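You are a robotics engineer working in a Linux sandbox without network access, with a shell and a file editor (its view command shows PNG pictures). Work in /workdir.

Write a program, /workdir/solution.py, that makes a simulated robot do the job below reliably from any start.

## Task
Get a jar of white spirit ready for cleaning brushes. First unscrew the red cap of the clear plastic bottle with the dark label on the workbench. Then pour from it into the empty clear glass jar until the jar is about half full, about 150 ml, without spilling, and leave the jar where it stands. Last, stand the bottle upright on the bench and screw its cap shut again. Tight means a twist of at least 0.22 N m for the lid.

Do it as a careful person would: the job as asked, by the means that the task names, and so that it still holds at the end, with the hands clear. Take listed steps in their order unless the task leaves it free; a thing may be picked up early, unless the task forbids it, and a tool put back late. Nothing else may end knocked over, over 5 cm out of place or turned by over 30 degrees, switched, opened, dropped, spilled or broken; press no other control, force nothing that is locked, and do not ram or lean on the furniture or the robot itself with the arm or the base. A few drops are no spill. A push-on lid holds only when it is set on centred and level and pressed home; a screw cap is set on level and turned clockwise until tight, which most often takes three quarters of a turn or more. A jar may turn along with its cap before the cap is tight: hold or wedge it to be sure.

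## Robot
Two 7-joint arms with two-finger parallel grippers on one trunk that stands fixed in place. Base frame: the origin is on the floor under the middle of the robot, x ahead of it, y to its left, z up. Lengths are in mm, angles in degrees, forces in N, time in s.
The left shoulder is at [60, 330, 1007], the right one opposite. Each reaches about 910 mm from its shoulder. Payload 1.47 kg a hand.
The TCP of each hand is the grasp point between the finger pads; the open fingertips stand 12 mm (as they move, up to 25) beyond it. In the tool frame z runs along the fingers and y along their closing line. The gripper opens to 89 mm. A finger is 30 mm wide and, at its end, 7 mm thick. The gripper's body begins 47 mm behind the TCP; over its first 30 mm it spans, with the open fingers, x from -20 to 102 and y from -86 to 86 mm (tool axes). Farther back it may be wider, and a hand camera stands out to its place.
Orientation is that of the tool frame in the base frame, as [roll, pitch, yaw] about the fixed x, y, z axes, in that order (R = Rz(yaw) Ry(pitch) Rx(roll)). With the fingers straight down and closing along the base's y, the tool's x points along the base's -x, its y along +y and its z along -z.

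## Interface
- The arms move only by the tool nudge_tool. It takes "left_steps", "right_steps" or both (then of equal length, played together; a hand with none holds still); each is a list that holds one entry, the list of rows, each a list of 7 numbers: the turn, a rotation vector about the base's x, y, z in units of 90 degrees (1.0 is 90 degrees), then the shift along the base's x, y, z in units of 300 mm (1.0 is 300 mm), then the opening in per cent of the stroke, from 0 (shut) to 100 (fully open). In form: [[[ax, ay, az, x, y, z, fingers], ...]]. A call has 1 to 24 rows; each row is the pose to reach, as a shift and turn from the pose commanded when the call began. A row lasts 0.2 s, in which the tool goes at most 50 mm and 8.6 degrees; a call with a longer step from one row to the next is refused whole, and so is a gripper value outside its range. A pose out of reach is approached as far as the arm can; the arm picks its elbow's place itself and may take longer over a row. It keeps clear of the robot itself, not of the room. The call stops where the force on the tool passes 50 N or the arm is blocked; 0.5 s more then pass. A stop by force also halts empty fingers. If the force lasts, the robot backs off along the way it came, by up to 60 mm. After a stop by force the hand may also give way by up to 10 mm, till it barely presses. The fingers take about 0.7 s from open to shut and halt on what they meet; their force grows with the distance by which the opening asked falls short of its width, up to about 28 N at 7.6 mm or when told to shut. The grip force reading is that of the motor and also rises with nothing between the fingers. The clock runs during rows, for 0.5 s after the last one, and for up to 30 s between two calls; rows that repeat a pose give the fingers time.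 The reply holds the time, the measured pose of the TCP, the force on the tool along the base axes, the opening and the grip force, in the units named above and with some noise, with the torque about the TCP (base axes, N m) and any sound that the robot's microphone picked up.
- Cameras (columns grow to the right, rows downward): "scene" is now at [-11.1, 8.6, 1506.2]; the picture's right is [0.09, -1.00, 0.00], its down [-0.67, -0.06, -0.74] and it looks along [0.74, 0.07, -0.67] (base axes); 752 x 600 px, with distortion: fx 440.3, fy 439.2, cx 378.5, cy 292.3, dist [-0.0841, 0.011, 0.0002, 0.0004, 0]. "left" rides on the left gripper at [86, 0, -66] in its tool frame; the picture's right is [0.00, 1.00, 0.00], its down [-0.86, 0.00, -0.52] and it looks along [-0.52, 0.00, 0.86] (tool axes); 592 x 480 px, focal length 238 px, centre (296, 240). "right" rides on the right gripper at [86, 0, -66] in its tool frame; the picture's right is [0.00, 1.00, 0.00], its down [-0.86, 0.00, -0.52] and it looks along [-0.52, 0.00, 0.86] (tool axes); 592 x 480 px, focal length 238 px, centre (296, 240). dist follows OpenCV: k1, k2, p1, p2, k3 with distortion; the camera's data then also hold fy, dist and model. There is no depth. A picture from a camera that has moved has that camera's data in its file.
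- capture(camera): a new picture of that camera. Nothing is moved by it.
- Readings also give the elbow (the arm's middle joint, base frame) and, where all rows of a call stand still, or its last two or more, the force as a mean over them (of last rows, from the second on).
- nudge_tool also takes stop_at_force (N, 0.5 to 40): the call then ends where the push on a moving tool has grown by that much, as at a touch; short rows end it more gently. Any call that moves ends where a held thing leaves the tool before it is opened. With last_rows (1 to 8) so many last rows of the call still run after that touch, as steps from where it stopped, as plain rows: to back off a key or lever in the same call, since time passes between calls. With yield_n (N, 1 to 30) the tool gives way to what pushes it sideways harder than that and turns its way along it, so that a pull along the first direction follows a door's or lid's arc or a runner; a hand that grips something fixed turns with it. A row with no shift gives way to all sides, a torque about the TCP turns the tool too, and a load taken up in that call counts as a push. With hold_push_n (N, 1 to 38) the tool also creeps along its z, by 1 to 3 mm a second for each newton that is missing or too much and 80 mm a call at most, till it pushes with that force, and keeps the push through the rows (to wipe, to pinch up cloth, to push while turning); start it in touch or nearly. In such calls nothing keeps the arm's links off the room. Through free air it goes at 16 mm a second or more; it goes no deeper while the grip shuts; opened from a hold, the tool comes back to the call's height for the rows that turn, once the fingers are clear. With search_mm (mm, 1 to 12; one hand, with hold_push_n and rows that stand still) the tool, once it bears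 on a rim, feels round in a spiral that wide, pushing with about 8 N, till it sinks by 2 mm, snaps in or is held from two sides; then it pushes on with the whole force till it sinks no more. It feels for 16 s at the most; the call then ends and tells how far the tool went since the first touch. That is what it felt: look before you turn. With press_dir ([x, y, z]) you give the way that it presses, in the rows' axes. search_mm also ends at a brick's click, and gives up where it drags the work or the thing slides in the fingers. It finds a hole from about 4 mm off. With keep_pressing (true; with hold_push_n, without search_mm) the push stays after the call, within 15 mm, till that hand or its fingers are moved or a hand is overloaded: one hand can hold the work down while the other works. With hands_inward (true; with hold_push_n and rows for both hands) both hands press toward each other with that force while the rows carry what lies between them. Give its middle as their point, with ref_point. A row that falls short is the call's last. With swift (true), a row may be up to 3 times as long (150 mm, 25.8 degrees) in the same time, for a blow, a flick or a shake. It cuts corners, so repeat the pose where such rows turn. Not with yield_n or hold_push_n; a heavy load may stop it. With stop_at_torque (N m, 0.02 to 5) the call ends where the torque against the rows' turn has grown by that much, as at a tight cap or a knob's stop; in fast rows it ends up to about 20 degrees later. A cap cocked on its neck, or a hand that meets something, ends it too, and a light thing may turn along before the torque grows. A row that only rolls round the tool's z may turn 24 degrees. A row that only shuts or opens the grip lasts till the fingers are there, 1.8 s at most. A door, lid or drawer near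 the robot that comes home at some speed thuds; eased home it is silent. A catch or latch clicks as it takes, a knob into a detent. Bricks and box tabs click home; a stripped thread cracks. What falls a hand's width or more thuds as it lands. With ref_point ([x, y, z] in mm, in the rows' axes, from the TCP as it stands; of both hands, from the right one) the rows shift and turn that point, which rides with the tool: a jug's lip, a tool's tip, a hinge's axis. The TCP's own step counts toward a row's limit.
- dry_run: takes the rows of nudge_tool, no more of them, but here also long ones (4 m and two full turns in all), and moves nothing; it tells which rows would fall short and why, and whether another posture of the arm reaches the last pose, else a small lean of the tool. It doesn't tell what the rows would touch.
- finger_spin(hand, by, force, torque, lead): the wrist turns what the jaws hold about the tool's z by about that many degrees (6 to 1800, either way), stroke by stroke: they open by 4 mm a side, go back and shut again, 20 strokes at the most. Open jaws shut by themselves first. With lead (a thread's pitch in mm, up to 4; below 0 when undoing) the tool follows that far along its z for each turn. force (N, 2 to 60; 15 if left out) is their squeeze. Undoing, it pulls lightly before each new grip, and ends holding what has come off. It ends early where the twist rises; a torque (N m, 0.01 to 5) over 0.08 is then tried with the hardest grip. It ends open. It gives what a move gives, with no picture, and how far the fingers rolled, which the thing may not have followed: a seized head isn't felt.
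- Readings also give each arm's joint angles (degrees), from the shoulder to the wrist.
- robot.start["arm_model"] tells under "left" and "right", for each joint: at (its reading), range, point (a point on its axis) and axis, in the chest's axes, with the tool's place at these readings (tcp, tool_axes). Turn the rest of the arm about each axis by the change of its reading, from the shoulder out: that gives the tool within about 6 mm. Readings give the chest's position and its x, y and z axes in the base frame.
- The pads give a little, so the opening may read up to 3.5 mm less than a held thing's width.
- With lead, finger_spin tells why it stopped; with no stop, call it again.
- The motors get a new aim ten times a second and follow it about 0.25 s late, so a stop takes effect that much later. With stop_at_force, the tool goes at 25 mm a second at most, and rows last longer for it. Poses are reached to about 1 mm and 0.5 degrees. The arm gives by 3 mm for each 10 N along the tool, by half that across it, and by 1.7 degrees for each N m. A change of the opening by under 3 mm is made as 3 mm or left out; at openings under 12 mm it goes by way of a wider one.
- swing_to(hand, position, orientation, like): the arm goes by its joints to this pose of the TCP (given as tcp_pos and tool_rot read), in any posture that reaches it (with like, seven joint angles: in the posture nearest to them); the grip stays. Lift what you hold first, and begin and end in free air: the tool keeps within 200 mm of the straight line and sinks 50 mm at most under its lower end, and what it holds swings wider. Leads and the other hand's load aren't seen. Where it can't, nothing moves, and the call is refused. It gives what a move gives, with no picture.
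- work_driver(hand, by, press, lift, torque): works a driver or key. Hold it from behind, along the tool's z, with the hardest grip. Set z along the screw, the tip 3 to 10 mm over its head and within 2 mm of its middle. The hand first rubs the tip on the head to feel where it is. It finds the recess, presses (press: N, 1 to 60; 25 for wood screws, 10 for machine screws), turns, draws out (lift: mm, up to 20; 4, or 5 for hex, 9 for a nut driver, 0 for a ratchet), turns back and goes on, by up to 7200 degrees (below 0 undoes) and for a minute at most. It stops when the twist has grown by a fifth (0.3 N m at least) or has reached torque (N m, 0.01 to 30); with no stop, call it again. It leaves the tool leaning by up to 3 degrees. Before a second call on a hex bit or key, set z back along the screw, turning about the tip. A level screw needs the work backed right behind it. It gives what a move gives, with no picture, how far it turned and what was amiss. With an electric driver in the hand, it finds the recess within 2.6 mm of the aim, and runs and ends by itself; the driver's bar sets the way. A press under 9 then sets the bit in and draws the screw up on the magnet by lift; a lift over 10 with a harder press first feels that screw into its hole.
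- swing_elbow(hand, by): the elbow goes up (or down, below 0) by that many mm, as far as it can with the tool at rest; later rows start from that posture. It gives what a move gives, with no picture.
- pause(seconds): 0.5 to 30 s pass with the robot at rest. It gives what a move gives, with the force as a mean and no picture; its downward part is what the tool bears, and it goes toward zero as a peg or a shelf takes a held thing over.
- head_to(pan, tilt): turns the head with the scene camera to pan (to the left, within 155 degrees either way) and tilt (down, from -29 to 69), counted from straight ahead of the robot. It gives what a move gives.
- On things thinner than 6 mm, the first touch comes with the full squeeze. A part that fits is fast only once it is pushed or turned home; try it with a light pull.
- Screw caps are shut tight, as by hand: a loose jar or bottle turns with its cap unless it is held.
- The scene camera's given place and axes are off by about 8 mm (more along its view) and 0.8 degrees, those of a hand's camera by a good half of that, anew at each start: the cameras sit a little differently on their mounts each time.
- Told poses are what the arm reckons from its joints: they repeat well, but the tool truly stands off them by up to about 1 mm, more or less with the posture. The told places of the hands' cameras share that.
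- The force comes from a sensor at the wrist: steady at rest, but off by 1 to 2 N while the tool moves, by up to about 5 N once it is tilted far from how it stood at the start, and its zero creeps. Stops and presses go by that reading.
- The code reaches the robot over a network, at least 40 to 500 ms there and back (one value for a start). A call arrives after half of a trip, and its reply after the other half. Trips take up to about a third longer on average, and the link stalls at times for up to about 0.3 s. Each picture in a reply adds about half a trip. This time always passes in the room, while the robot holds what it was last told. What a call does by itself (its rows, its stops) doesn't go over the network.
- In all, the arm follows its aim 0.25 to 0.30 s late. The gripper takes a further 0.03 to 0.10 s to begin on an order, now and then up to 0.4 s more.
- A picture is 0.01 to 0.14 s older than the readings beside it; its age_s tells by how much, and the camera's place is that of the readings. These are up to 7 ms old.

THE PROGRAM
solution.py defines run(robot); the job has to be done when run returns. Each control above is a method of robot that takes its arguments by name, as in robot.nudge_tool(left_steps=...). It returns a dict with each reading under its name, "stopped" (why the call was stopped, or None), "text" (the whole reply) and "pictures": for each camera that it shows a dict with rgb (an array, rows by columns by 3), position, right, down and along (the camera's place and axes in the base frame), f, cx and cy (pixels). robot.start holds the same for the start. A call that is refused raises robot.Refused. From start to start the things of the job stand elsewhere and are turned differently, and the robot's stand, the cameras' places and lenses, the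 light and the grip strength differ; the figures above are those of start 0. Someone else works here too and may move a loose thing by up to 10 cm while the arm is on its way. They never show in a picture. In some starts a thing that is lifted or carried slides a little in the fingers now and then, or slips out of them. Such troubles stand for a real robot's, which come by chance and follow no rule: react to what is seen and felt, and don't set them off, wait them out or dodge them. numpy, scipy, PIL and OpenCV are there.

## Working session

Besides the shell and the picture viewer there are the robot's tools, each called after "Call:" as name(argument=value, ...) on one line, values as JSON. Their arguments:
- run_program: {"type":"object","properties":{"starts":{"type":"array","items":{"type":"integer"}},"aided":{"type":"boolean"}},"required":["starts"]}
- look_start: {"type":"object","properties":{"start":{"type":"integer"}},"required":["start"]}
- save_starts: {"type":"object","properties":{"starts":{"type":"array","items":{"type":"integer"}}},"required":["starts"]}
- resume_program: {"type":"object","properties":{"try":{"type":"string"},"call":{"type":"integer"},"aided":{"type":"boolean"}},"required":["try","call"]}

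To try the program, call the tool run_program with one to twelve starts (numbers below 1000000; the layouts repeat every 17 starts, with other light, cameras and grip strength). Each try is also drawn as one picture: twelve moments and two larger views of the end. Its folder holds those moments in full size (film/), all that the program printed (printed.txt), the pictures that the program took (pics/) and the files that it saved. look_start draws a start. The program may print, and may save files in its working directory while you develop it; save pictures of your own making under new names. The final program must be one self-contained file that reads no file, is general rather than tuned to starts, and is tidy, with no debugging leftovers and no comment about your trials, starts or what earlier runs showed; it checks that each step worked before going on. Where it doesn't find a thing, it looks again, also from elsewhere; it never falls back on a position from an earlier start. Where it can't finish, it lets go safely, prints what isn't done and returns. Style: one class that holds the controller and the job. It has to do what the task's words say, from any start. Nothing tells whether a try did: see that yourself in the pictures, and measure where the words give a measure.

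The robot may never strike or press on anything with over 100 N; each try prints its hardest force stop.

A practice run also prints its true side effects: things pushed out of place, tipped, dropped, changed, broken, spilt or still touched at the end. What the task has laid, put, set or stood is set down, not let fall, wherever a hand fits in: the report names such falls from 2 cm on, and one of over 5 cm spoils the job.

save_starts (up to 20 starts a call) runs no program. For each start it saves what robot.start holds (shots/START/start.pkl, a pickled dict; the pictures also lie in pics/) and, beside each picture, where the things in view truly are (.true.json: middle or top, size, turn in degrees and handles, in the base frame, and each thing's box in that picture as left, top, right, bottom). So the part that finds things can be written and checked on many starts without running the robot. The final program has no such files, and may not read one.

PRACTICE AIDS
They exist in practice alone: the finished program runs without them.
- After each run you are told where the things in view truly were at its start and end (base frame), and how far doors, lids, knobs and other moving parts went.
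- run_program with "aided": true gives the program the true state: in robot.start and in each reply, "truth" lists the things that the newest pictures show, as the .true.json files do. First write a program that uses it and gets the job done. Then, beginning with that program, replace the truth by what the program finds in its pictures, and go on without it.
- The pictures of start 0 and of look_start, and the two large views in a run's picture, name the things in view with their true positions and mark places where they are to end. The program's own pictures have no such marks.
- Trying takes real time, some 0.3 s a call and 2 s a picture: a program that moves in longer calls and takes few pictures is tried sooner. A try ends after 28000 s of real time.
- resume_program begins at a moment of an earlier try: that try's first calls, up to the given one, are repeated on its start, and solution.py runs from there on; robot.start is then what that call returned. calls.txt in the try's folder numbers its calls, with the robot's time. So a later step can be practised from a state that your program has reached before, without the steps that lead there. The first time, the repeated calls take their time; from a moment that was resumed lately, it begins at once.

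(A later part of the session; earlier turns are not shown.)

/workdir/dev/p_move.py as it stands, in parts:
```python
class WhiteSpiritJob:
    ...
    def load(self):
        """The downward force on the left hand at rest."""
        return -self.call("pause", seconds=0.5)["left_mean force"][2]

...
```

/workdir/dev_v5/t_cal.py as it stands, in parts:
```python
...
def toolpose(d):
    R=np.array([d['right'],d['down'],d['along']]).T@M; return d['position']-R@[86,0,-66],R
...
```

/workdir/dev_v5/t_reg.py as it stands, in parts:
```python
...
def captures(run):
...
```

```bash
cd /workdir && for d in runs/022_start*; do echo "== $d"; grep -E "again|Not done|slipped|REFUSED|lift_bottle|  fill|find_mouth|watch_jar" $d/printed.txt | cut -c1-140 | tr '\n' ';' ; echo; grep -E "finger_spin" $d/printed.txt | sed 's/.*STOP/STOP/' | cut -c1-220; done; ls runs/022_start200 runs/022_start200/film
```

```text
== runs/022_start200
    lift_bottle (422, 84.8);    find_mouth (True, array([111.6,  -0.5,   2.5]));    find_mouth (True, array([111.4,  -0.4,   2.8]));    find_mouth (True, array([111.8,  -1.8,   4.7]));    watch_jar ('scene', array([741. , 170. , 781.6]));    fill (151.6, np.float64(90.77558771382522));    find_mouth (True, array([111.2,  -0.6,   2.2]));    find_mouth (True, array([111.5,  -0.7,   2.3]));
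STOP: it has come off its thread and is still held {'fingers rolled': -361.0, 'strokes': 4}
STOP: the twist at the wrist rose to the torque asked for {'fingers rolled': 260.0, 'strokes': 3}
== runs/022_start201
    lift_bottle (392, 85.6);    find_mouth (True, array([110.8,   1. ,   0.9]));    find_mouth (True, array([111.3,   0. ,   1. ]));    find_mouth (True, array([110.9,  -0.7,   1.8]));    watch_jar ('right', array([725. , 206. , 781.8]));    fill (154.9, np.float64(89.81968002633809));    find_mouth (True, array([111. ,   2. ,   0.6]));    find_mouth (True, array([111. ,   1.1,   0.7]));
STOP: it has come off its thread and is still held {'fingers rolled': -381.0, 'strokes': 4}
STOP: the twist at the wrist rose to the torque asked for {'fingers rolled': 261.0, 'strokes': 3}
== runs/022_start202
    lift_bottle (414, 85.0);    find_mouth (True, array([108.8,  -4. ,  -0. ]));    find_mouth (True, array([107.6,  -2.3,   1.2]));    find_mouth (True, array([107.8,  -1.7,   2.3]));    watch_jar ('scene', array([556. , -53. , 777.8]));    fill (151.4, np.float64(90.37270920379527));    find_mouth (True, array([108.7,  -2.2,   0.9]));    find_mouth (True, array([108.6,  -2.1,   1.1]));
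STOP: it has come off its thread and is still held {'fingers rolled': -381.0, 'strokes': 4}
STOP: the twist at the wrist rose to the torque asked for {'fingers rolled': 261.0, 'strokes': 3}
== runs/022_start203
    lift_bottle (367, 86.3);    find_mouth (True, array([110.5,  -4.3,  -4.9]));    find_mouth (True, array([110.3,  -3.3,  -3.1]));    find_mouth (True, array([109.2,  -3.6,  -2. ]));    watch_jar ('scene', array([618., -16., 782.]));    fill (148.1, np.float64(90.54813290845266));    find_mouth (True, array([110.5,  -4.4,  -5.9]));    find_mouth (True, array([107.5,  -3.3,  -8.8]));
STOP: it has come off its thread and is still held {'fingers rolled': -361.0, 'strokes': 4}
STOP: the twist at the wrist rose to the torque asked for {'fingers rolled': 259.0, 'strokes': 3}
== runs/022_start204
    lift_bottle (331, 87.3);    find_mouth (False, array([113.,   0.,   0.]));    find_mouth (False, array([113.,   0.,   0.]));    find_mouth (False, array([113.,   0.,   0.]));    watch_jar ('scene', array([643. ,  -1. , 782.4]));    fill (157.0, np.float64(91.80112690466957));    find_mouth (False, array([113.,   0.,   0.]));    find_mouth (False, array([113.,   0.,   0.]));#110 [25s] t=166.8 nudge_tool right p=[675.5, -242.1, 1030.5] F=[-0.59, -0.41, 6.84] w=75.1/33.6 q=[-24, 47, 65, 59, -42, 96, -163] STOP: st;
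STOP: it has come off its thread and is still held {'fingers rolled': -361.0, 'strokes': 4}
STOP: the twist at the wrist rose to the torque asked for {'fingers rolled': 261.0, 'strokes': 3}
== runs/022_start205
    lift_bottle (475, 83.3);    find_mouth (True, array([111. ,   0.5,   2.5]));    find_mouth (True, array([111.3,  -0.1,   3.6]));    find_mouth (True, array([111.8,  -2.2,   6.4]));    watch_jar ('right', array([727. , 247. , 781.5]));    fill (144.8, np.float64(91.05706600355407));    find_mouth (True, array([111.7,   0.8,   4.6]));    find_mouth (True, array([111.7,   0.1,   3.3]));Trying again: closing the bottle, as the cap does not go onto the neck.;#122 [36s] t=219.1 nudge_tool right p=[627.6, -124.3, 1029.8] F=[-0.08, -0.1, 7.24] w=74.9/34.0 q=[-16, 41, 62, 67, -35, 92, -164] STOP: sto;
STOP: it has come off its thread and is still held {'fingers rolled': -361.0, 'strokes': 4}
STOP: the twist at the wrist rose to the torque asked for {'fingers rolled': 260.0, 'strokes': 3}
== runs/022_start206
    lift_bottle (425, 84.7);    find_mouth (True, array([112.4,   1.8,   1.5]));    find_mouth (True, array([113.1,   1.8,   3.1]));    find_mouth (True, array([113.4,   0.2,   4.7]));    watch_jar ('right', array([666. , 285. , 780.1]));    fill (153.5, np.float64(90.7202077746222));    find_mouth (True, array([111.9,   4.2,   2.9]));    find_mouth (True, array([112.1,   2.9,   3.3]));#114 [26s] t=194.7 nudge_tool right p=[625.2, -132.0, 1029.4] F=[-0.25, 1.11, 6.81] w=73.2/34.4 q=[-21, 41, 67, 71, -37, 90, -162] STOP: sto;
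STOP: it has come off its thread and is still held {'fingers rolled': -361.0, 'strokes': 4}
STOP: the twist at the wrist rose to the torque asked for {'fingers rolled': 261.0, 'strokes': 3}
== runs/022_start207
    lift_bottle (448, 84.1);    find_mouth (True, array([110.1,  -2.6,  -2.5]));    find_mouth (True, array([110.1,  -2.3,  -3.7]));    find_mouth (True, array([108.8,  -2.8,   3.5]));    watch_jar ('right', array([718. , 205. , 781.8]));    fill (154.2, np.float64(90.62539097645903));    find_mouth (True, array([110.1,  -1.8,  -1.8]));    find_mouth (True, array([110.5,  -1.5,  -3.7]));#114 [36s] t=191.7 nudge_tool right p=[609.6, -260.1, 1030.3] F=[-0.24, -0.6, 6.86] w=73.2/34.4 q=[-47, 42, 84, 84, -42, 91, -163] STOP: sto;
STOP: it has come off its thread and is still held {'fingers rolled': -371.0, 'strokes': 4}
STOP: the twist at the wrist rose to the torque asked for {'fingers rolled': 261.0, 'strokes': 3}
== runs/022_start208
    lift_bottle (365, 86.4);    find_mouth (True, array([112.4,   3. ,   1.5]));    find_mouth (True, array([111.9,   2.5,   1. ]));    find_mouth (True, array([108.5,   1.3,  -5. ]));    watch_jar ('scene', array([655. ,  14. , 781.6]));    fill (155.8, np.float64(92.35225714937101));    find_mouth (True, array([ 98.4,   3. , -14.4]));    find_mouth (True, array([ 98.9,   3.9, -14.2]));
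STOP: it has come off its thread and is still held {'fingers rolled': -341.0, 'strokes': 4}
STOP: the twist at the wrist rose to the torque asked for {'fingers rolled': 260.0, 'strokes': 3}
== runs/022_start209
    lift_bottle (374, 86.1);    find_mouth (True, array([112.9,  -1.7,  -2. ]));    find_mouth (True, array([112.8,  -2.1,  -1.5]));    find_mouth (True, array([112.2,  -1.5,   0.2]));    watch_jar ('scene', array([544. , 313. , 780.3]));    fill (145.3, np.float64(90.04248874086207));    find_mouth (True, array([112.1,  -1.5,  -1.4]));    find_mouth (True, array([112.3,  -0.7,  -1.8]));#114 [9s] t=185.9 nudge_tool right p=[618.1, -116.0, 1028.4] F=[-0.02, -1.03, 3.74] w=73.6/34.4 q=[-19, 41, 67, 71, -38, 91, -160] STOP: sto;
STOP: it has come off its thread and is still held {'fingers rolled': -361.0, 'strokes': 4}
STOP: the twist at the wrist rose to the torque asked for {'fingers rolled': 261.0, 'strokes': 3}
== runs/022_start210
    lift_bottle (417, 84.9);    find_mouth (True, array([111.8,  -3.2,  -3.7]));    find_mouth (True, array([110.9,  -2.8,  -3. ]));    find_mouth (True, array([110.8,  -2.4,  -0.8]));    watch_jar ('scene', array([668. , 126. , 782.7]));    fill (156.5, np.float64(90.82911983783525));    find_mouth (True, array([111.7,  -1.6,  -3.7]));    find_mouth (True, array([111.3,  -2.6,  -3.9]));
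STOP: it has come off its thread and is still held {'fingers rolled': -361.0, 'strokes': 4}
STOP: the twist at the wrist rose to the torque asked for {'fingers rolled': 259.0, 'strokes': 3}
== runs/022_start211
    lift_bottle (413, 85.1);    find_mouth (True, array([109.9,  -3.9,  -2.4]));    find_mouth (True, array([109.1,  -3.2,   0.3]));    find_mouth (True, array([108.5,  -3.2,   2.1]));    watch_jar ('right', array([776. , 327. , 782.1]));    fill (147.2, np.float64(90.89344215633932));    find_mouth (True, array([109.9,  -2.9,  -1.9]));    find_mouth (True, array([110.1,  -2.8,  -2.5]));
STOP: it has come off its thread and is still held {'fingers rolled': -361.0, 'strokes': 4}
STOP: the twist at the wrist rose to the torque asked for {'fingers rolled': 260.0, 'strokes': 3}
runs/022_start200:
calls.txt
film
film.png
pics
printed.txt
solution.py

runs/022_start200/film:
00_0s.png
01_23s.png
02_35s.png
03_46s.png
04_91s.png
05_105s.png
06_108s.png
07_112s.png
08_114s.png
09_120s.png
10_138s.png
11_181s.png
```

View /workdir/runs/022_start205/film.png

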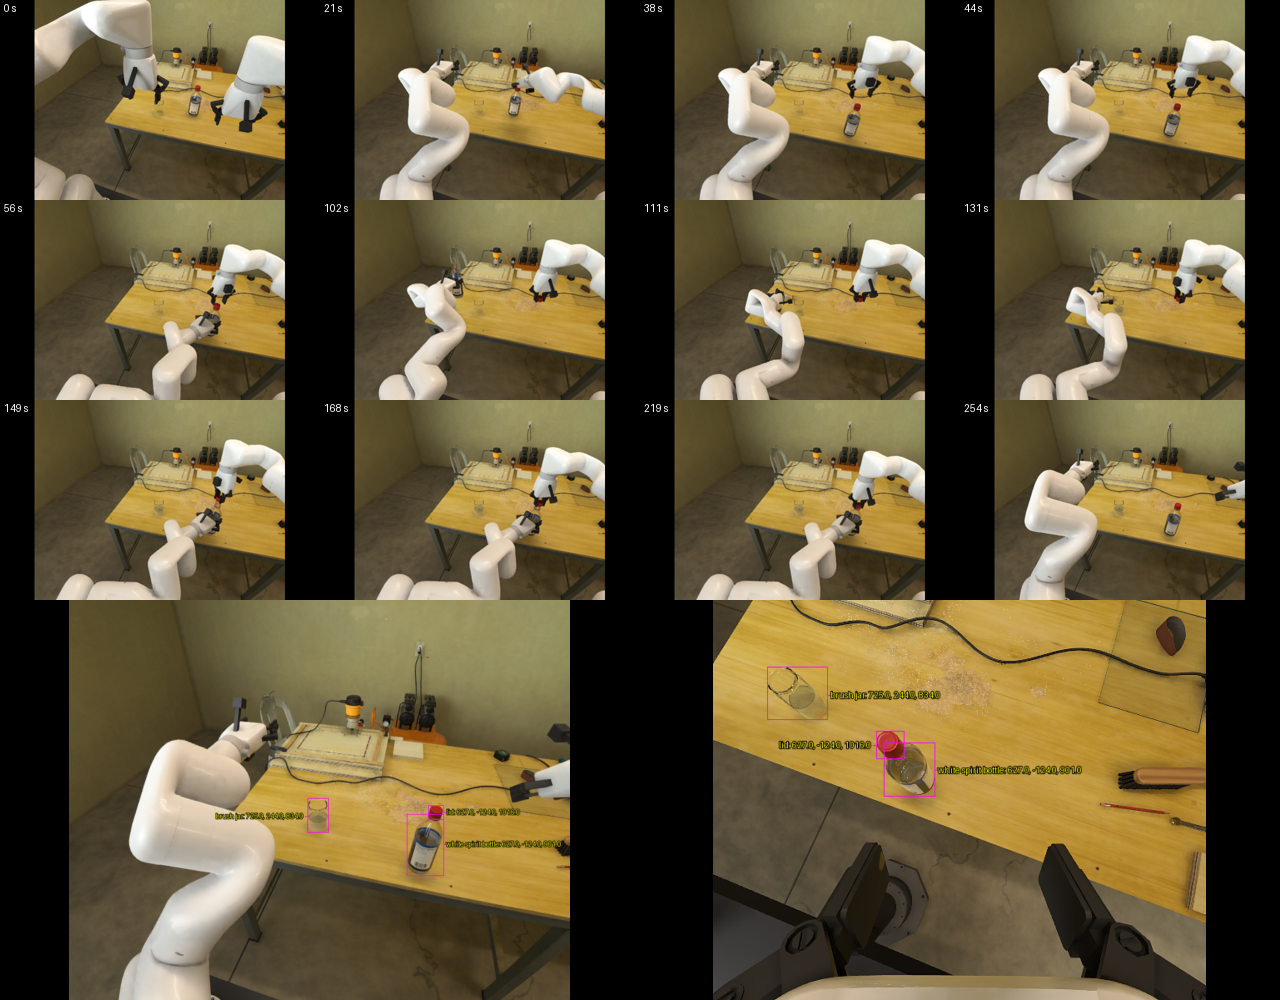

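```bash
cd /workdir && for s in 204 205; do echo "== $s"; grep -n -E "find_neck|cap_offset|lower_cap|grip_body|check_bottle|survey" runs/022_start$s/printed.txt | cut -c1-160; done; sed -n '/#104 /,/#124 /p' runs/022_start205/printed.txt | cut -c1-420
```

```text
== 204
9:    survey (array([ 833.6, -270.4,  785. ]), array([643.,  -3., 785.]), ['left', 'right', 'scene'])
13:    check_bottle (array([ 839.4, -271.6,  783.2]), 5.8)
17:    check_bottle (array([ 840.4, -272.2,  781.7]), 1.2)
32:    check_bottle (array([ 651.4, -230. ,  782.1]), 1.4)
42:    check_bottle (array([ 651.3, -230.1,  782. ]), 0.2)
46:    check_bottle (array([ 649.8, -225.7,  781.5]), 4.7)
50:    check_bottle (array([ 651.3, -230.2,  782.4]), 1.5)
54:    grip_body (array([ 651.3, -230.2,  782.4]), np.float64(-37.451939422445875))
63:    find_neck (True, array([ 651.4, -227.5,  780.3]))
65:    cap_offset [1.4 0.5 2.2]
153:    find_neck (True, array([ 671.5, -237.9,  781. ]))
156:    find_neck (True, array([ 673.8, -241.6,  780.4]))
160:    find_neck (True, array([ 673.8, -241.7,  780. ]))
163:    cap_offset [1.9 0.6 1.9]
168:    lower_cap True
== 205
9:    survey (array([781. ,  -2.5, 780.6]), array([730. , 255. , 780.6]), ['left', 'right', 'scene'])
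13:    check_bottle (array([778.6,  -3.9, 782.5]), 2.7)
17:    check_bottle (array([779.1,  -3.7, 781.7]), 0.4)
32:    check_bottle (array([ 621.4, -118.6,  782.5]), 2.0)
42:    check_bottle (array([ 621.7, -118.5,  783. ]), 0.4)
46:    check_bottle (array([ 618.2, -122.2,  781.7]), 5.1)
50:    check_bottle (array([ 620.7, -118.7,  781.5]), 3.5)
54:    grip_body (array([ 620.7, -118.7,  781.5]), np.float64(-38.603688840440796))
63:    find_neck (True, array([ 622.9, -118.7,  779.9]))
65:    cap_offset [0.1 0.5 1.7]
159:    find_neck (True, array([ 627.6, -122.6,  780.7]))
162:    find_neck (True, array([ 626.8, -124.5,  780.7]))
166:    find_neck (True, array([ 625.9, -127.1,  780.1]))
169:    cap_offset [0.6 0.9 1.4]
175:    lower_cap False
178:    find_neck (True, array([ 625. , -125.8,  779.9]))
181:    cap_offset [0.6 0.7 1.6]
186:    lower_cap True
#104 [2s] t=155.8 capture left
    find_neck (True, array([ 627.6, -122.6,  780.7]))
#105 [2s] t=157.0 nudge_tool left p=[584.9, -88.0, 910.6] F=[-0.7, -0.4, -2.5] w=88.7/34.0 q=[84, 78, -62, 115, 13, -70, 58]
#106 [2s] t=157.0 capture left
    find_neck (True, array([ 626.8, -124.5,  780.7]))
#107 [3s] t=158.9 nudge_tool left p=[626.5, -124.6, 910.0] F=[-0.8, -0.9, -2.0] w=88.7/34.0 q=[79, 81, -62, 101, 13, -63, 56]
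#108 [5s] t=160.7 nudge_tool left p=[627.0, -124.1, 910.5] F=[-0.72, -0.07, -1.92] w=75.2/34.0 q=[78, 81, -62, 101, 13, -63, 56]
#109 [2s] t=160.7 capture left
    find_neck (True, array([ 625.9, -127.1,  780.1]))
#110 [12s] t=164.8 nudge_tool right p=[623.1, -119.5, 1080.8] F=[0.3, -0.5, 0.1] w=75.2/34.0 q=[-12, 42, 64, 56, -37, 100, -152]
#111 [2s] t=164.8 capture right
    cap_offset [0.6 0.9 1.4]
#112 [3s] t=166.4 nudge_tool right p=[626.1, -128.1, 1050.2] F=[-0.1, 0.0, -0.1] w=75.2/34.0 q=[-17, 42, 66, 64, -38, 95, -163]
#113 [3s] t=167.9 nudge_tool right p=[626.0, -127.7, 1047.5] F=[0.1, -0.4, 0.1] w=75.2/34.0 q=[-17, 42, 66, 65, -38, 95, -162] STOP: stopped in row 4 (right hand): the force on the tool changed by as much as was asked
#114 [50s] t=185.2 nudge_tool right p=[625.3, -127.3, 1046.8] F=[-0.28, 0.38, 7.94] w=75.2/34.0 q=[-17, 41, 65, 66, -36, 94, -162] {'the right tool went since the first touch': [-0.9, -0.6, 0.4]}
#115 [51s] t=202.1 nudge_tool right p=[619.4, -121.4, 1045.2] F=[0.89, 0.82, 8.15] w=75.2/34.0 q=[-17, 39, 64, 68, -36, 92, -162] {'the right tool went since the first touch': [-5.8, 5.9, -1.5]}
#116 [5s] t=203.3 nudge_tool right p=[624.9, -127.3, 1059.9] F=[0.2, -0.2, 0.2] w=75.2/34.0 q=[-15, 41, 63, 62, -36, 96, -164]
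    lower_cap False
Trying again: closing the bottle, as the cap does not go onto the neck.
#117 [2s] t=203.3 capture left
    find_neck (True, array([ 625. , -125.8,  779.9]))
#118 [3s] t=204.7 nudge_tool right p=[624.9, -127.6, 1059.7] F=[0.3, -0.3, 0.2] w=75.2/34.0 q=[-15, 40, 62, 62, -35, 96, -162]
#119 [1s] t=204.7 capture right
    cap_offset [0.6 0.7 1.6]
#120 [3s] t=206.1 nudge_tool right p=[624.2, -125.6, 1045.7] F=[-0.3, -0.2, 2.4] w=75.2/34.0 q=[-16, 40, 63, 66, -35, 94, -164]
#121 [4s] t=207.3 nudge_tool right p=[624.2, -126.0, 1045.6] F=[0.0, -0.1, 0.9] w=75.2/34.0 q=[-17, 40, 63, 66, -35, 93, -164] STOP: stopped in row 3 (right hand): the force on the tool changed by as much as was asked
#122 [36s] t=219.1 nudge_tool right p=[627.6, -124.3, 1029.8] F=[-0.08, -0.1, 7.24] w=74.9/34.0 q=[-16, 41, 62, 67, -35, 92, -164] STOP: stopped in row 3 (right hand): it sank and bears again, or is held from two sides {'the right tool went since the first touch': [3.0, 1.4, -15.5]}
#123 [4s] t=220.4 nudge_tool right p=[627.5, -124.2, 1029.9] F=[-0.3, 0.05, 0.27] w=74.9/53.2 q=[-16, 41, 62, 67, -35, 92, -164]
    lower_cap True
#124 [1s] t=221.2 nudge_tool right p=[624.6, -126.1, 1031.7] F=[0.1, 0.0, 0.2] w=74.9/53.2 q=[-17, 40, 62, 68, -34, 91, -164]
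```

```bash
cd /workdir && for d in runs/011_start* runs/012_start* runs/022_start*; do echo "$d search=$(grep -c -i 'spiral\|sank\|since the first touch\|felt round' $d/printed.txt) $(grep -E 'cap_offset' $d/printed.txt | sed 's/    cap_offset//' | tr '\n' ' ') neck: $(grep -E 'find_neck' $d/printed.txt | sed 's/    find_neck//; s/array//' | tr '\n' ' ')"; done | cut -c1-260
```

```text
runs/011_start16 search=0  [ 2.6 -0.3 -0.6]  [ 3.4  0.2 -1.1]  neck:  [ 656.4 -217.9  779.9]  [ 680.1 -231.5  779.9]  [ 683.  -230.2  780.4] 
runs/011_start18 search=1  [ 1.2 -0.7  1.8]  [ 1.7 -0.2  1.5]  neck:  [ 619.7 -116.9  780. ]  [ 620.3 -115.3  780. ]  [ 623.2 -112.7  780.7] 
runs/011_start19 search=0  neck: 
runs/011_start20 search=0  [ 0.1 -0.7  0.3]  [ 0.2 -0.6  0.2]  neck:  [ 609.7 -270.5  778.5]  [ 608.7 -271.5  778.8]  [ 608.7 -271.7  778.5] 
runs/011_start23 search=1  [1.4 0.4 2.3]  [ 1.7 -0.5  1.3]  neck:  [ 619.6 -117.7  780.8]  [ 625.7 -122.3  781.3]  [ 627.7 -120.9  781.2] 
runs/011_start25 search=0  [1.4 0.3 0.7]  [1.7 0.4 0.6]  neck:  [ 594.1 -192.3  781.1]  [ 594.  -191.1  781.2]  [ 597.5 -190.3  781.6] 
runs/011_start26 search=0  [ 1.1 -0.2 -0.4]  None  neck:  [ 643.8 -202.   779.1]  [ 655.2 -207.7  778.7]  [ 654.8 -210.4  779. ] 
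runs/011_start27 search=1  [1.3 0.3 2.8]  [4.4 0.4 1.6]  neck:  [ 642.5 -178.6  781. ]  [ 649.3 -184.9  781.8]  [ 651.4 -184.3  781.7] 
runs/011_start29 search=1  [0.5 0.5 1.5]  [ 0.5 -0.4 -4.7]  neck:  [ 587. -164.  780.]  [ 589.3 -164.7  780. ]  [ 589.  -166.4  779.9] 
runs/011_start30 search=0  [1.2 0.6 2.2]  [0.8 0.3 2.5]  neck:  [ 631.  -149.3  781.2]  [ 636.1 -150.8  780.9]  [ 636.4 -151.8  781. ] 
runs/011_start31 search=0  [1.7 0.2 0.8]  [1.5 0.1 0.9]  neck:  [ 566.8 -298.1  778.2]  [ 565.6 -297.8  778. ]  [ 565.2 -296.9  778.3] 
runs/011_start5 search=1  [1.4 0.3 0.8]  [ 1.1  0.4 -6.5]  neck:  [ 619.9 -122.   780. ]  [ 619.6 -121.8  794.7]  [ 627.4 -132.4  780.7] 
runs/012_start17 search=0  [0.4 0.3 0.3]  neck:  [ 651.2 -232.4  780.4]  [ 651.7 -233.1  779.8] 
runs/012_start21 search=1  [ 1.5  0.6 -2. ]  [ 0.7  0.8 -1. ]  neck:  [ 642.3 -186.5  780.7]  [ 644.5 -186.7  780.7]  [ 646.4 -184.8  781. ] 
runs/012_start22 search=1  [-0.2 -0.2  1.4]  [ 0.8 -0.5  1.9]  neck:  [ 621.6 -120.2  780.9]  [ 638.  -134.2  781. ]  [ 639.2 -136.8  780.7] 
runs/012_start24 search=1  [1.8 0.1 0.8]  [ 1.7 -1.   1.4]  neck:  [ 621.3 -118.5  778.9]  [ 622.1 -119.6  779.1]  [ 623.8 -119.4  779. ] 
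runs/012_start28 search=0  [ 0.2  0.4 -0.4]  [ 0.2  0.1 -0.4]  neck:  [ 590.  -276.3  779.5]  [ 596.1 -281.4  779.3]  [ 596.9 -280.5  779.5] 
runs/012_start32 search=0  [ 0.1 -0.1 -0. ]  [ 0.2  0.1 -0.1]  neck:  [ 581.9 -292.4  780. ]  [ 583.5 -291.9  780.1]  [ 582.8 -295.9  780.8] 
runs/012_start33 search=1  [1.  0.4 3.1]  [1.3 0.2 2.9]  neck:  [ 656.2 -216.7  779.9]  [ 656.5 -216.5  779.8]  [ 658.2 -213.8  780.3] 
runs/012_start35 search=0  [0.1 0.1 3.1]  [ 0.2 -0.2  2.5]  neck:  [ 623.7 -120.7  781.1]  [ 623.  -120.   781.2]  [ 623.  -120.8  781.1] 
runs/012_start36 search=0  [1.3 0.1 2.7]  [ 1.5 -0.1  2.1]  neck:  [ 621.5 -116.8  780.7]  [ 621.1 -118.   780.3]  [ 623.8 -117.3  780.7] 
runs/012_start37 search=1  [-0.2  0.4  3.9]  [0.3 0.4 3.4]  neck:  [ 612.5 -271.3  780.6]  [ 605.2 -263.7  781.3]  [ 606.6 -266.9  780.9] 
runs/012_start40 search=0  [ 2.3  0.2 -1.8]  [ 2.4  0.5 -1.7]  neck:  [ 623.8 -121.7  781.4]  [ 626.7 -122.5  781.7]  [ 628.3 -122.   781.8] 
runs/012_start42 search=0  [-0.7  0.1  2.3]  [0.2 0.4 2.2]  neck:  [ 593.4 -194.   781.1]  [ 606.2 -205.8  781.6]  [ 608.  -207.2  781.4] 
runs/022_start200 search=0  [ 1.2 -0.2  0.2]  [1.6 0.3 0.4]  neck:  (True, ([ 631.1, -150.6,  780.5]))  (True, ([ 635. , -151.7,  780.7]))  (True, ([ 635. , -151.6,  780.7]))  (True, ([ 635.5, -150.8,  780.7])) 
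runs/022_start201 search=1  [ 1.8 -0.4  0.6]  [1.7 0.8 0.8]  neck:  (True, ([ 570.2, -300.2,  779.9]))  (True, ([ 569. , -302.4,  780.1]))  (True, ([ 566. , -303.1,  780.2]))  (True, ([ 564.5, -305.5,  779.9])) 
runs/022_start202 search=0  [ 1.7 -0.1 -2.3]  [ 2.   0.3 -2.6]  neck:  (True, ([ 571.2, -290.8,  779. ]))  (True, ([ 573.2, -286.1,  778.1]))  (True, ([ 575. , -287.8,  777.7]))  (True, ([ 579.8, -287.3,  779. ])) 
runs/022_start203 search=0  [ 1.1 -0.1  2.5]  [1.3 0.2 2.6]  neck:  (True, ([ 655.2, -218.3,  780.8]))  (True, ([ 649.8, -207.8,  780.4]))  (True, ([ 648.3, -207. ,  780.6]))  (True, ([ 650.9, -204.3,  780.7])) 
runs/022_start204 search=1  [1.4 0.5 2.2]  [1.9 0.6 1.9]  neck:  (True, ([ 651.4, -227.5,  780.3]))  (True, ([ 671.5, -237.9,  781. ]))  (True, ([ 673.8, -241.6,  780.4]))  (True, ([ 673.8, -241.7,  780. ])) 
runs/022_start205 search=3  [0.1 0.5 1.7]  [0.6 0.9 1.4]  [0.6 0.7 1.6]  neck:  (True, ([ 622.9, -118.7,  779.9]))  (True, ([ 627.6, -122.6,  780.7]))  (True, ([ 626.8, -124.5,  780.7]))  (True, ([ 625.9, -127.1,  780.1]))  (True, ([ 625. , -125.8,  779.9])) 
runs/022_start206 search=1  [-0.5  0.7  1.9]  [0.3 0.7 1.8]  neck:  (True, ([ 622.8, -121.3,  779.6]))  (True, ([ 625.1, -128.8,  779.2]))  (True, ([ 625.2, -128.9,  779.2]))  (True, ([ 623.7, -132.1,  779.8])) 
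runs/022_start207 search=1  [1.6 0.5 0.2]  [ 2.1  0.6 -0.5]  neck:  (True, ([ 610.7, -267.3,  779. ]))  (True, ([ 608.8, -260.2,  779.6]))  (True, ([ 608.1, -259.4,  779.4]))  (True, ([ 611.6, -258.3,  779.5])) 
runs/022_start208 search=0  [ 1.7 -0.1  1.1]  [ 1.2 -0.1  1.4]  neck:  (True, ([ 641.6, -191.9,  781.1]))  (True, ([ 633.4, -197.1,  781. ]))  (True, ([ 634. , -197.7,  781. ]))  (True, ([ 633.4, -202. ,  781.5])) 
runs/022_start209 search=1  [ 2.3  0.5 -1.1]  [ 2.2 -0.  -1.2]  neck:  (True, ([ 619.6, -118.3,  779.4]))  (True, ([ 617.3, -114.6,  779.4]))  (True, ([ 615.8, -114.9,  779.4]))  (True, ([ 617.7, -115.5,  779.6])) 
runs/022_start210 search=1  [ 2.4 -0.8  2. ]  [2.1 0.1 2.2]  neck:  (True, ([ 652.7, -215.8,  780.8]))  (True, ([ 650.7, -206.6,  781. ]))  (True, ([ 650.1, -205.9,  781.4]))  (True, ([ 654.6, -204.5,  781.5])) 
runs/022_start211 search=1  [ 1.2 -0.7  1.7]  [1.3 0.  1.2]  neck:  (True, ([ 622.8, -114.9,  779.9]))  (True, ([ 621.9, -105. ,  780.2]))  (True, ([ 622.7, -106.7,  780.2]))  (True, ([ 624. , -105.3,  780. ])) 
```

```bash
cd /workdir && grep -n -B1 -E "find_mouth|find_neck" runs/022_start204/printed.txt | grep -E "capture|find_" | cut -c1-120; ls runs/022_start204/pics | head -80 | tr '\n' ' '; cat dev/mont.py; sed -n 1,60p dev/t_reg.py
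```

```text
62-#41 [2s] t=90.8 capture left
63:    find_neck (True, array([ 651.4, -227.5,  780.3]))
73-#48 [2s] t=100.0 capture left
74:    find_mouth (False, array([113.,   0.,   0.]))
78-#51 [2s] t=103.2 capture left
79:    find_mouth (False, array([113.,   0.,   0.]))
83-#54 [10s] t=108.5 capture left
84:    find_mouth (False, array([113.,   0.,   0.]))
142-#92 [3s] t=138.1 capture left
143:    find_mouth (False, array([113.,   0.,   0.]))
145-#94 [2s] t=140.2 capture left
146:    find_mouth (False, array([113.,   0.,   0.]))
152-#100 [2s] t=148.2 capture left
153:    find_neck (True, array([ 671.5, -237.9,  781. ]))
155-#102 [2s] t=149.8 capture left
156:    find_neck (True, array([ 673.8, -241.6,  780.4]))
159-#105 [2s] t=153.4 capture left
160:    find_neck (True, array([ 673.8, -241.7,  780. ]))
000_left.json 000_left.png 000_right.json 000_right.png 000_scene.json 000_scene.png 006_right.json 006_right.png 007_scene.json 007_scene.png 009_right.json 009_right.png 011_right.json 011_right.png 015_scene.json 015_scene.png 024_right.json 024_right.png 025_scene.json 025_scene.png 027_right.json 027_right.png 030_scene.json 030_scene.png 031_right.json 031_right.png 033_left.json 033_left.png 036_right.json 036_right.png 042_right.json 042_right.png 049_left.json 049_left.png 050_right.json 050_right.png 057_left.json 057_left.png 058_scene.json 058_scene.png 060_left.json 060_left.png 061_scene.json 061_scene.png 063_left.json 063_left.png 064_scene.json 064_scene.png 068_scene.json 068_scene.png 070_scene.json 070_scene.png 072_scene.json 072_scene.png 074_scene.json 074_scene.png 076_scene.json 076_scene.png 078_scene.json 078_scene.png 080_scene.json 080_scene.png 082_scene.json 082_scene.png 084_scene.json 084_scene.png 086_scene.json 086_scene.png 088_scene.json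 088_scene.png 090_scene.json 090_scene.png 092_scene.json 092_scene.png 094_scene.json 094_scene.png 097_scene.json 097_scene.png 099_scene.json 099_scene.png import sys,glob
from PIL import Image, ImageDraw
def mont(files,out='/tmp/a.png',cols=3,scale=1.0,crop=None):
    ims=[Image.open(f).convert('RGB') for f in files]
    if crop: ims=[i.crop(crop) for i in ims]
    w=int(min(i.width for i in ims)*scale); h=int(min(i.height for i in ims)*scale)
    M=Image.new('RGB',(w*cols,h*((len(ims)+cols-1)//cols)))
    for k,(i,f) in enumerate(zip(ims,files)):
        i=i.resize((w,h),Image.LANCZOS); ImageDraw.Draw(i).text((3,3),f.split('/')[-1],fill=(0,255,255)); M.paste(i,(w*(k%cols),h*(k//cols)))
    M.save(out)
if __name__=='__main__':
    import argparse
    a=argparse.ArgumentParser(); a.add_argument('f',nargs='+'); a.add_argument('-o',default='/tmp/a.png'); a.add_argument('-c',type=int,default=3); a.add_argument('-s',type=float,default=1); a.add_argument('-k')
    a=a.parse_args(); mont(a.f,a.o,a.c,a.s,tuple(map(int,a.k.split(','))) if a.k else None)
"""replay the red-thing detections of logged runs against the logged truth"""
import sys,re; sys.path.insert(0,'dev')
from t_level import *
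from multiprocessing import Pool
def captures(run):
    L=open(run+'/printed.txt').read().splitlines(); pics=[f for f in sorted(glob.glob(run+'/pics/*.png')) if '/000_' not in f]
    idx=[i for i,l in enumerate(L) if re.search(r' capture (left|right|scene)',l)]
    assert 0<=len(pics)-len(idx)<=1
    for i,f in zip(idx,pics):
        T={k:(np.array(eval(v),float),t) for k,v,t in re.findall(r'(bottle|jar|lid)=(\[[^]]*\])/(\w+)',L[i])}
        nxt=[]
        for l in L[i+1:]:
            if l.startswith('#'): break
            nxt.append(l)
        yield f,f[:-4].split('_')[-1],T,' '.join(nxt)
def one(run):
    s=setup(run); out=[]
    for f,cam,T,nxt in captures(run):
        d=load(f); v=s.view_of(cam,d)
        if ('check_bottle' in nxt or 'bottle is not where' in nxt or 'cap_height' in nxt) and 'lid' in T:
            B=T['lid'][0]-[0,0,235.3]; k=s.spot_red(v,CAPPED_OUTLINE,B+[3,3,0],(3,100,100))[0]; out.append(('capped'+cam,f,None if k is None else k-B))
        elif 'find_mouth' in nxt and 'bottle' in T and 'find_neck' not in nxt:
            p,R=toolpose(d); s.pose=lambda h:(p,R); s.look=lambda c:v
            if not hasattr(s,'mouth'): s.mouth=np.array([113.,0,0])
            ok=s.find_mouth(); up=T['bottle'][1]=='0'
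            out.append(('ring',f,(p+R@s.mouth*(1-121.7/np.linalg.norm(s.mouth))-T['bottle'][0])@R if ok else None))
        elif 'find_neck' in nxt and 'bottle' in T:
            p,R=toolpose(d); s.pose=lambda h:(p,R); s.look=lambda c:v; B=T['bottle'][0]-[0,0,121.7]; s.bottle=p*[1,1,0]+781*UP
            ok=s.find_neck(60); out.append(('neck',f,s.bottle-B if ok else None))
        elif 'cap_offset' in nxt and 'lid' in T:
            p,R=toolpose(d); s.pose=lambda h:(p,R); k=s.cap_offset(v)
            if np.linalg.norm(T['lid'][0]-p)<40: out.append(('held',f,None if k is None else (p+R@k-T['lid'][0]-[0,0,9.7])@R))
    return out
if __name__=='__main__':
    R=sum(Pool(2).map(one,[r for a in sys.argv[1:] for r in sorted(glob.glob(f'runs/{a}_start*'))]),[])
    for kind in sorted({r[0] for r in R}):
        E=np.array([r[2] for r in R if r[0]==kind and r[2] is not None]); print(kind,len(E),E.mean(0),E.std(0),np.abs(E).max(0),'missed',[r[1][5:-4].replace('/pics','') for r in R if r[0]==kind and r[2] is None])
        print('   worst',[(r[1][5:-4].replace('/pics',''),r[2].round(0).tolist()) for r in sorted([r for r in R if r[0]==kind and r[2] is not None],key=lambda r:-np.linalg.norm(r[2]))[:4]])
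```

```bash
cd /workdir && ls runs/022_start204/pics/*left.png | tr '\n' ' '; P=runs/022_start204/pics; python3 dev/mont.py $(ls $P/*left.png | tail -n 9) -c 3 -s 0.85
```

```text
runs/022_start204/pics/000_left.png runs/022_start204/pics/033_left.png runs/022_start204/pics/049_left.png runs/022_start204/pics/057_left.png runs/022_start204/pics/060_left.png runs/022_start204/pics/063_left.png runs/022_start204/pics/101_left.png runs/022_start204/pics/103_left.png runs/022_start204/pics/110_left.png runs/022_start204/pics/112_left.png runs/022_start204/pics/116_left.png 
```

View /tmp/a.png

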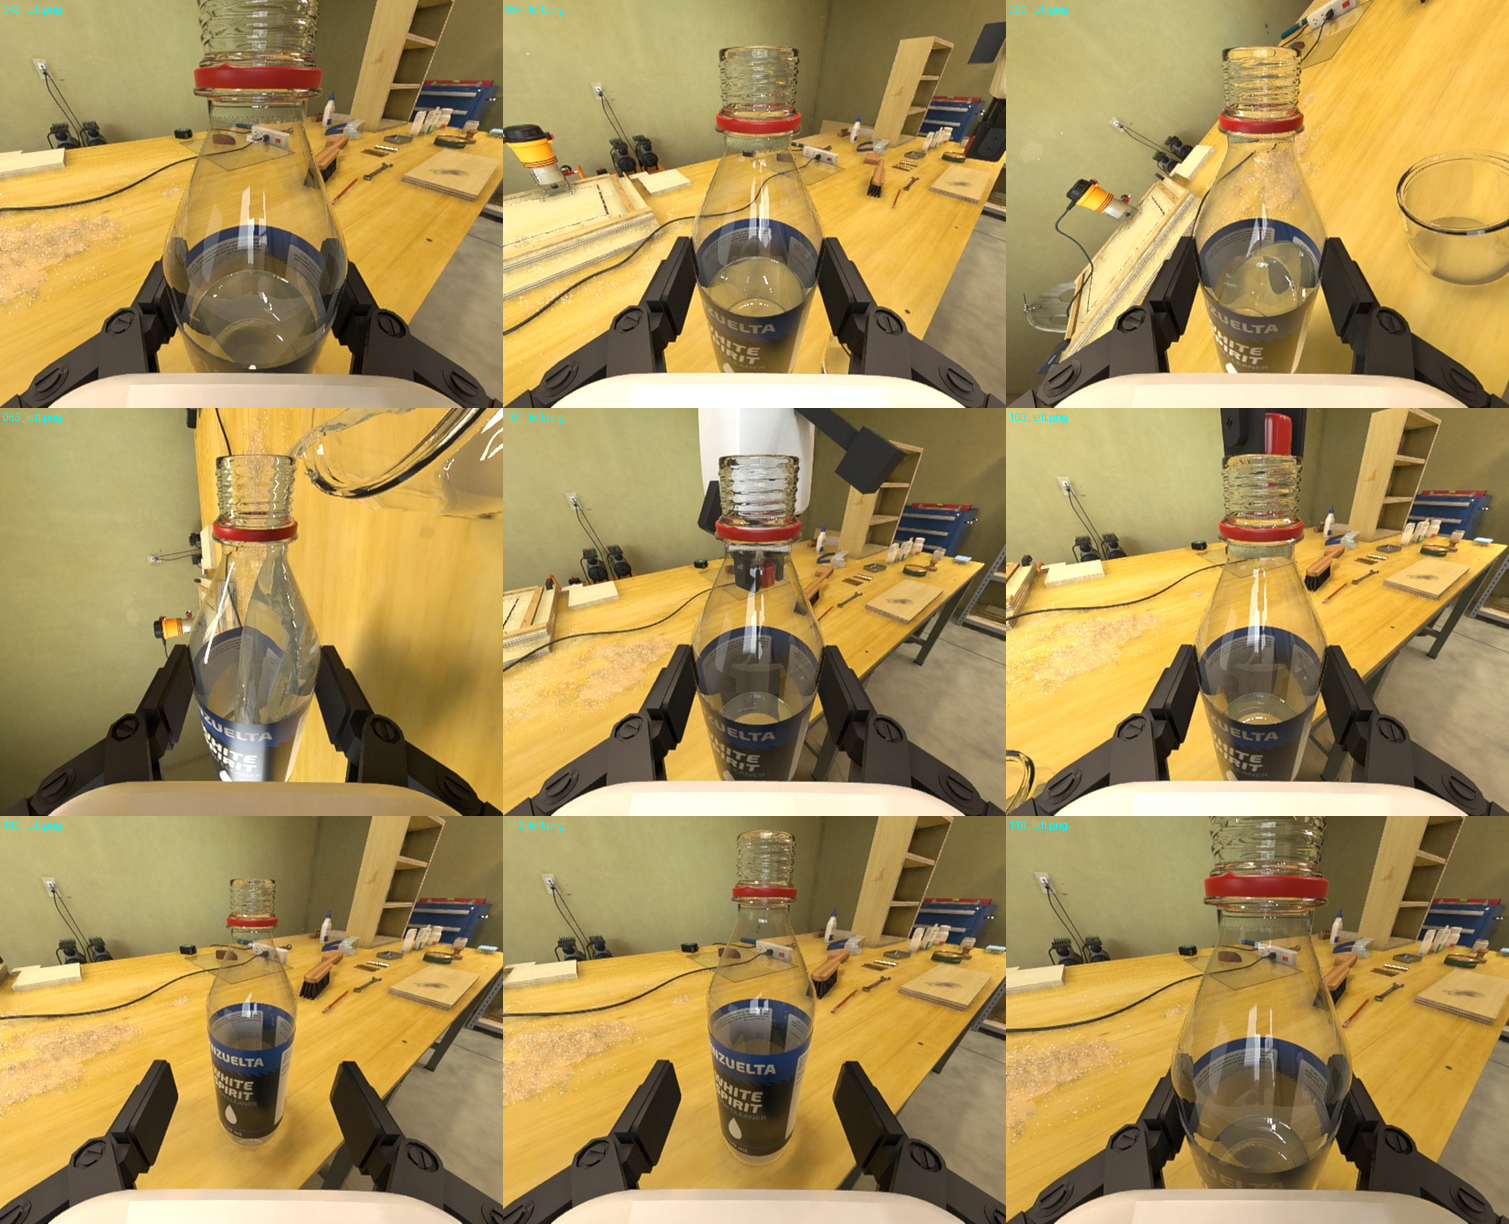

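```bash
cd /workdir && cat dev/t_level.py | head -50; cat > dev/t_slide.py <<'EOF'
import sys; sys.path.insert(0,'dev')
from t_reg import *
for run in [r for a in sys.argv[1:] for r in sorted(glob.glob(f'runs/{a}_start*'))]:
    out=[]
    for f,cam,T,nxt in captures(run):
        if 'find_mouth' in nxt and 'bottle' in T and 'find_neck' not in nxt:
            d=load(f); p,R=toolpose(d)
            tilt=np.degrees(np.arccos(np.clip(R[2,0],-1,1)))
            c=(T['bottle'][0]-p)@R
            m=re.findall(r'find_mouth.*?\[(.*?)\]',nxt)[0]
            out.append(f"c={c.round(0).astype(int).tolist()} t={T['bottle'][1]}/{tilt:.0f} m=[{' '.join(m.split())}]")
    print(run[5:], ' | '.join(out))
EOF
python3 dev/t_slide.py 011 012
```

```text
import sys,re; sys.path.insert(0,'dev')
from t_cal import *
from PIL import Image
def setup(run):
    s=P(); s.mounts={}
    for h in HANDS:
        d=load(f'{run}/pics/000_{h}.png'); s.pose=lambda h:toolpose(d); s.calibrate(h,d)
    return s
def unwrap(s,v,levels=np.arange(0,100,.5)):
    "rows: level (top=high); columns: angle round the jar's inner wall, 0 = nearest to the camera"
    a=bearing(v['position']-s.jar)+np.arange(-180,180,2.)
    pts=s.jar+levels[::-1,None,None]*UP+JAR_INNER_RADIUS*heading(a)[None]
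    return s.sample(v,v['rgb'],pts)
if __name__=='__main__':
    run=sys.argv[1]; s=setup(run); J=np.array(list(map(float,sys.argv[2].split(','))))
    s.bench=J[2]; ims=[]
    for n in sys.argv[3:]:
        v=s.view_of('right',load(f'{run}/pics/{n}_right.png')); s.jar=J; j,q=s.spot_jar(v,J,20); s.jar=j
        print(n,j,round(float(q),2),s.seen_amount(v))
        u=unwrap(s,v); u[::20,:6]=(255,0,0); ims.append(u)
    while len(ims)%3: ims.append(0*u)
    Image.fromarray(np.vstack([np.hstack(ims[i:i+3]) for i in range(0,len(ims),3)])).resize((540*2,len(ims)//3*400),Image.LANCZOS).save('/tmp/a.png')
011_start16 c=[-10, 0, 0] t=0/1 m=[112.2, -2.5, -2.] | c=[-11, 0, -1] t=39/40 m=[109.9, -2.1, -3.5] | c=[-11, 0, -1] t=82/83 m=[108.3, -1.6, -5.7] | c=[-23, 1, 0] t=7/1 m=[97.4, -1.7, -13.3]
011_start18 c=[-11, 1, -2] t=0/1 m=[111.1, -2.6, -2.7] | c=[-10, 2, -2] t=40/40 m=[110. , -2.5, -2.6] | c=[-9, 0, -2] t=83/83 m=[109.3, -1.5, -2.5] | c=[-12, 1, -1] t=0/1 m=[111.2, -1.8, -3.1]
011_start19 
011_start20 c=[-10, -1, 3] t=0/1 m=[111.4, -0.7, -0.6] | c=[-9, -1, 2] t=40/40 m=[112. , -0.6, -0.3] | c=[-10, -1, 2] t=82/82 m=[111.9, -1. , -1.] | c=[-10, -1, 1] t=0/1 m=[111.6, -0.5, -0.6]
011_start23 c=[-26, 1, -3] t=0/1 m=[97.1, -2.2, -4.] | c=[-27, 1, -4] t=39/40 m=[94.9, -2.9, -6.7] | c=[-27, 1, -4] t=84/84 m=[94.2, -2.2, -6.5] | c=[-28, 1, -4] t=2/1 m=[95.1, -3.5, -8.9]
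011_start25 c=[-11, 1, 1] t=0/1 m=[112.6, -1.4, 1.3] | c=[-10, 1, 1] t=40/40 m=[112. , -0.9, 1.5] | c=[-9, 0, 1] t=83/83 m=[111.9, -0.6, 1.7] | c=[-11, 1, 1] t=0/1 m=[112.9, -1. , 0.8]
011_start26 c=[-16, -1, 2] t=2/1 m=[104. , 2.6, -2.1] | c=[-22, -1, 3] t=39/40 m=[100.3, 2.2, -3.5] | c=[-22, 0, 2] t=82/83 m=[100.6, 1.3, -2.9] | c=[-20, -1, 3] t=4/1 m=[99.2, 2.6, -3.6]
011_start27 c=[-13, 0, -1] t=0/1 m=[110.5, -0.4, -0.7] | c=[-12, 1, -1] t=40/40 m=[110.3, -0.7, -1.] | c=[-12, 1, -1] t=84/84 m=[110. , -0.8, -0.4] | c=[-20, 1, -4] t=2/1 m=[102.9, -1.1, -9.5]
011_start29 c=[-11, 0, 0] t=0/1 m=[110.9, 0.6, -1.2] | c=[-12, 0, -2] t=40/40 m=[110. , 0.6, -2.9] | c=[-14, 0, -1] t=82/83 m=[108. , 0. , -5.4] | c=[-20, 0, -3] t=4/1 m=[102.2, 0.5, -9.5]
011_start30 c=[-11, 2, -1] t=0/1 m=[110.8, -0.6, -2.7] | c=[-10, 1, -1] t=40/40 m=[111.5, 0.4, -2.1] | c=[-10, 1, -1] t=84/84 m=[111.5, 0.4, -2.1] | c=[-11, 2, -1] t=1/1 m=[111.1, 2.5, -3.3]
011_start31 c=[-10, 0, 0] t=0/1 m=[110.2, -1.9, -3.7] | c=[-10, 0, 0] t=40/40 m=[109.7, -2.2, -5.1] | c=[-9, -1, 0] t=83/83 m=[109.3, -1.3, -3.] | c=[-10, -1, 0] t=1/1 m=[110.4, -0.7, -3.7]
011_start5 c=[-33, -1, 3] t=1/1 m=[90.4, 2.2, -1.3] | c=[-37, -1, 3] t=39/40 m=[86.9, 1.5, -2.5] | c=[-37, 0, 3] t=84/85 m=[86.9, 1.5, -2.5] | c=[-48, -1, 0] t=5/1 m=[86.9, 1.5, -2.5] | c=[-50, -2, 9] t=0/1 m=[86.9, 1.5, -2.5]
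012_start17 c=[-37, 0, 7] t=15/1 m=[81.8, 0.5, -18.8] | c=[-37, 0, 9] t=37/40 m=[82.6, 1.5, -18.2] | c=[-37, 1, 9] t=78/83 m=[81.9, 0.6, -17.9] | c=[-37, -1, 7] t=15/1 m=[81.7, 2.3, -17.6] | c=[-40, -2, 40] t=0/1 m=[81.7, 2.3, -17.6]
012_start21 c=[-11, 1, 0] t=0/1 m=[111.8, -2. , -1.8] | c=[-10, 1, -1] t=40/40 m=[111.3, -1.7, -0.7] | c=[-10, 0, 0] t=84/85 m=[110.9, -1.8, 0.3] | c=[-10, 1, 0] t=0/1 m=[111.9, -0.7, -1.7]
012_start22 c=[-16, -1, 1] t=2/1 m=[105.4, 1. , -2.2] | c=[-23, 1, 1] t=39/40 m=[100. , -0.1, -7.3] | c=[-22, 1, 2] t=83/85 m=[100.2, -0.6, -6.8] | c=[-22, 1, 3] t=8/1 m=[99.4, -0.6, -11.8]
012_start24 c=[-13, 1, -2] t=1/1 m=[108.8, -1.1, -2.7] | c=[-12, 1, -1] t=40/40 m=[107. , -0.8, -1.7] | c=[-11, -1, -2] t=83/83 m=[106.7, -1.9, 0.4] | c=[-13, 1, -1] t=1/1 m=[108.9, -0.6, -3.2]
012_start28 c=[-9, 1, 0] t=0/1 m=[112. , -2.5, -3.4] | c=[-9, 1, 1] t=40/40 m=[111.5, -2.7, -3.] | c=[-9, 1, 1] t=82/82 m=[110.7, -2.5, -0.8] | c=[-13, 0, -2] t=2/1 m=[108.1, -2. , -8.6]
012_start32 c=[-10, -1, 2] t=0/1 m=[112.5, 0.7, 2.5] | c=[-10, 0, 2] t=40/40 m=[113.6, 0.8, 4.2] | c=[-10, 0, 3] t=83/83 m=[113.3, -0.4, 4.1] | c=[-9, -1, 2] t=0/1 m=[112. , 2.7, 2.4]
012_start33 c=[-11, 1, -1] t=0/1 m=[111.1, -2.7, -3.1] | c=[-10, 1, -1] t=40/40 m=[110.2, -2.1, -1.9] | c=[-10, 0, -2] t=83/83 m=[110.5, -2.1, -0.2] | c=[-11, 1, -1] t=0/1 m=[111.3, -2.3, -2.6]
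012_start35 c=[-10, 0, 1] t=0/1 m=[112.1, -0.1, 3.1] | c=[-11, 0, 1] t=40/41 m=[112.7, -0.1, 5.] | c=[-11, 1, 1] t=83/84 m=[113.4, -1.1, 6.] | c=[-11, 1, 0] t=0/1 m=[112.1, 0.3, 4.]
012_start36 c=[-12, 1, -1] t=0/1 m=[111.1, -1.7, -1.6] | c=[-12, 1, -1] t=39/40 m=[110.2, -1.6, -0.8] | c=[-11, 1, -2] t=84/84 m=[110.8, -1.6, 1.9] | c=[-12, 2, -1] t=0/1 m=[110.9, -1.4, -1.3]
012_start37 c=[-19, -1, 1] t=2/1 m=[103.5, 0.7, 2.3] | c=[-20, -1, 1] t=40/40 m=[104.8, 0.2, -2.1] | c=[-19, 0, 1] t=82/83 m=[103.9, -1.1, 0.2] | c=[-19, -1, 0] t=2/1 m=[103.6, -0.4, 2.2]
012_start40 c=[-10, 1, 0] t=0/1 m=[113.9, -1.7, 3.7] | c=[-10, 1, 1] t=40/40 m=[113.4, -1.6, 4.4] | c=[-10, 1, 1] t=84/84 m=[113.7, -2.2, 4.7] | c=[-10, 1, 0] t=1/1 m=[112.7, -1.4, 1.6]
012_start42 c=[-13, 0, -2] t=1/1 m=[109.8, 0.1, -1.2] | c=[-13, 1, -1] t=39/40 m=[109.9, 0.3, 0.4] | c=[-12, 1, -1] t=84/84 m=[110. , -1.1, 1.5] | c=[-23, 1, -4] t=5/1 m=[99.1, -0.2, -12.7]
```

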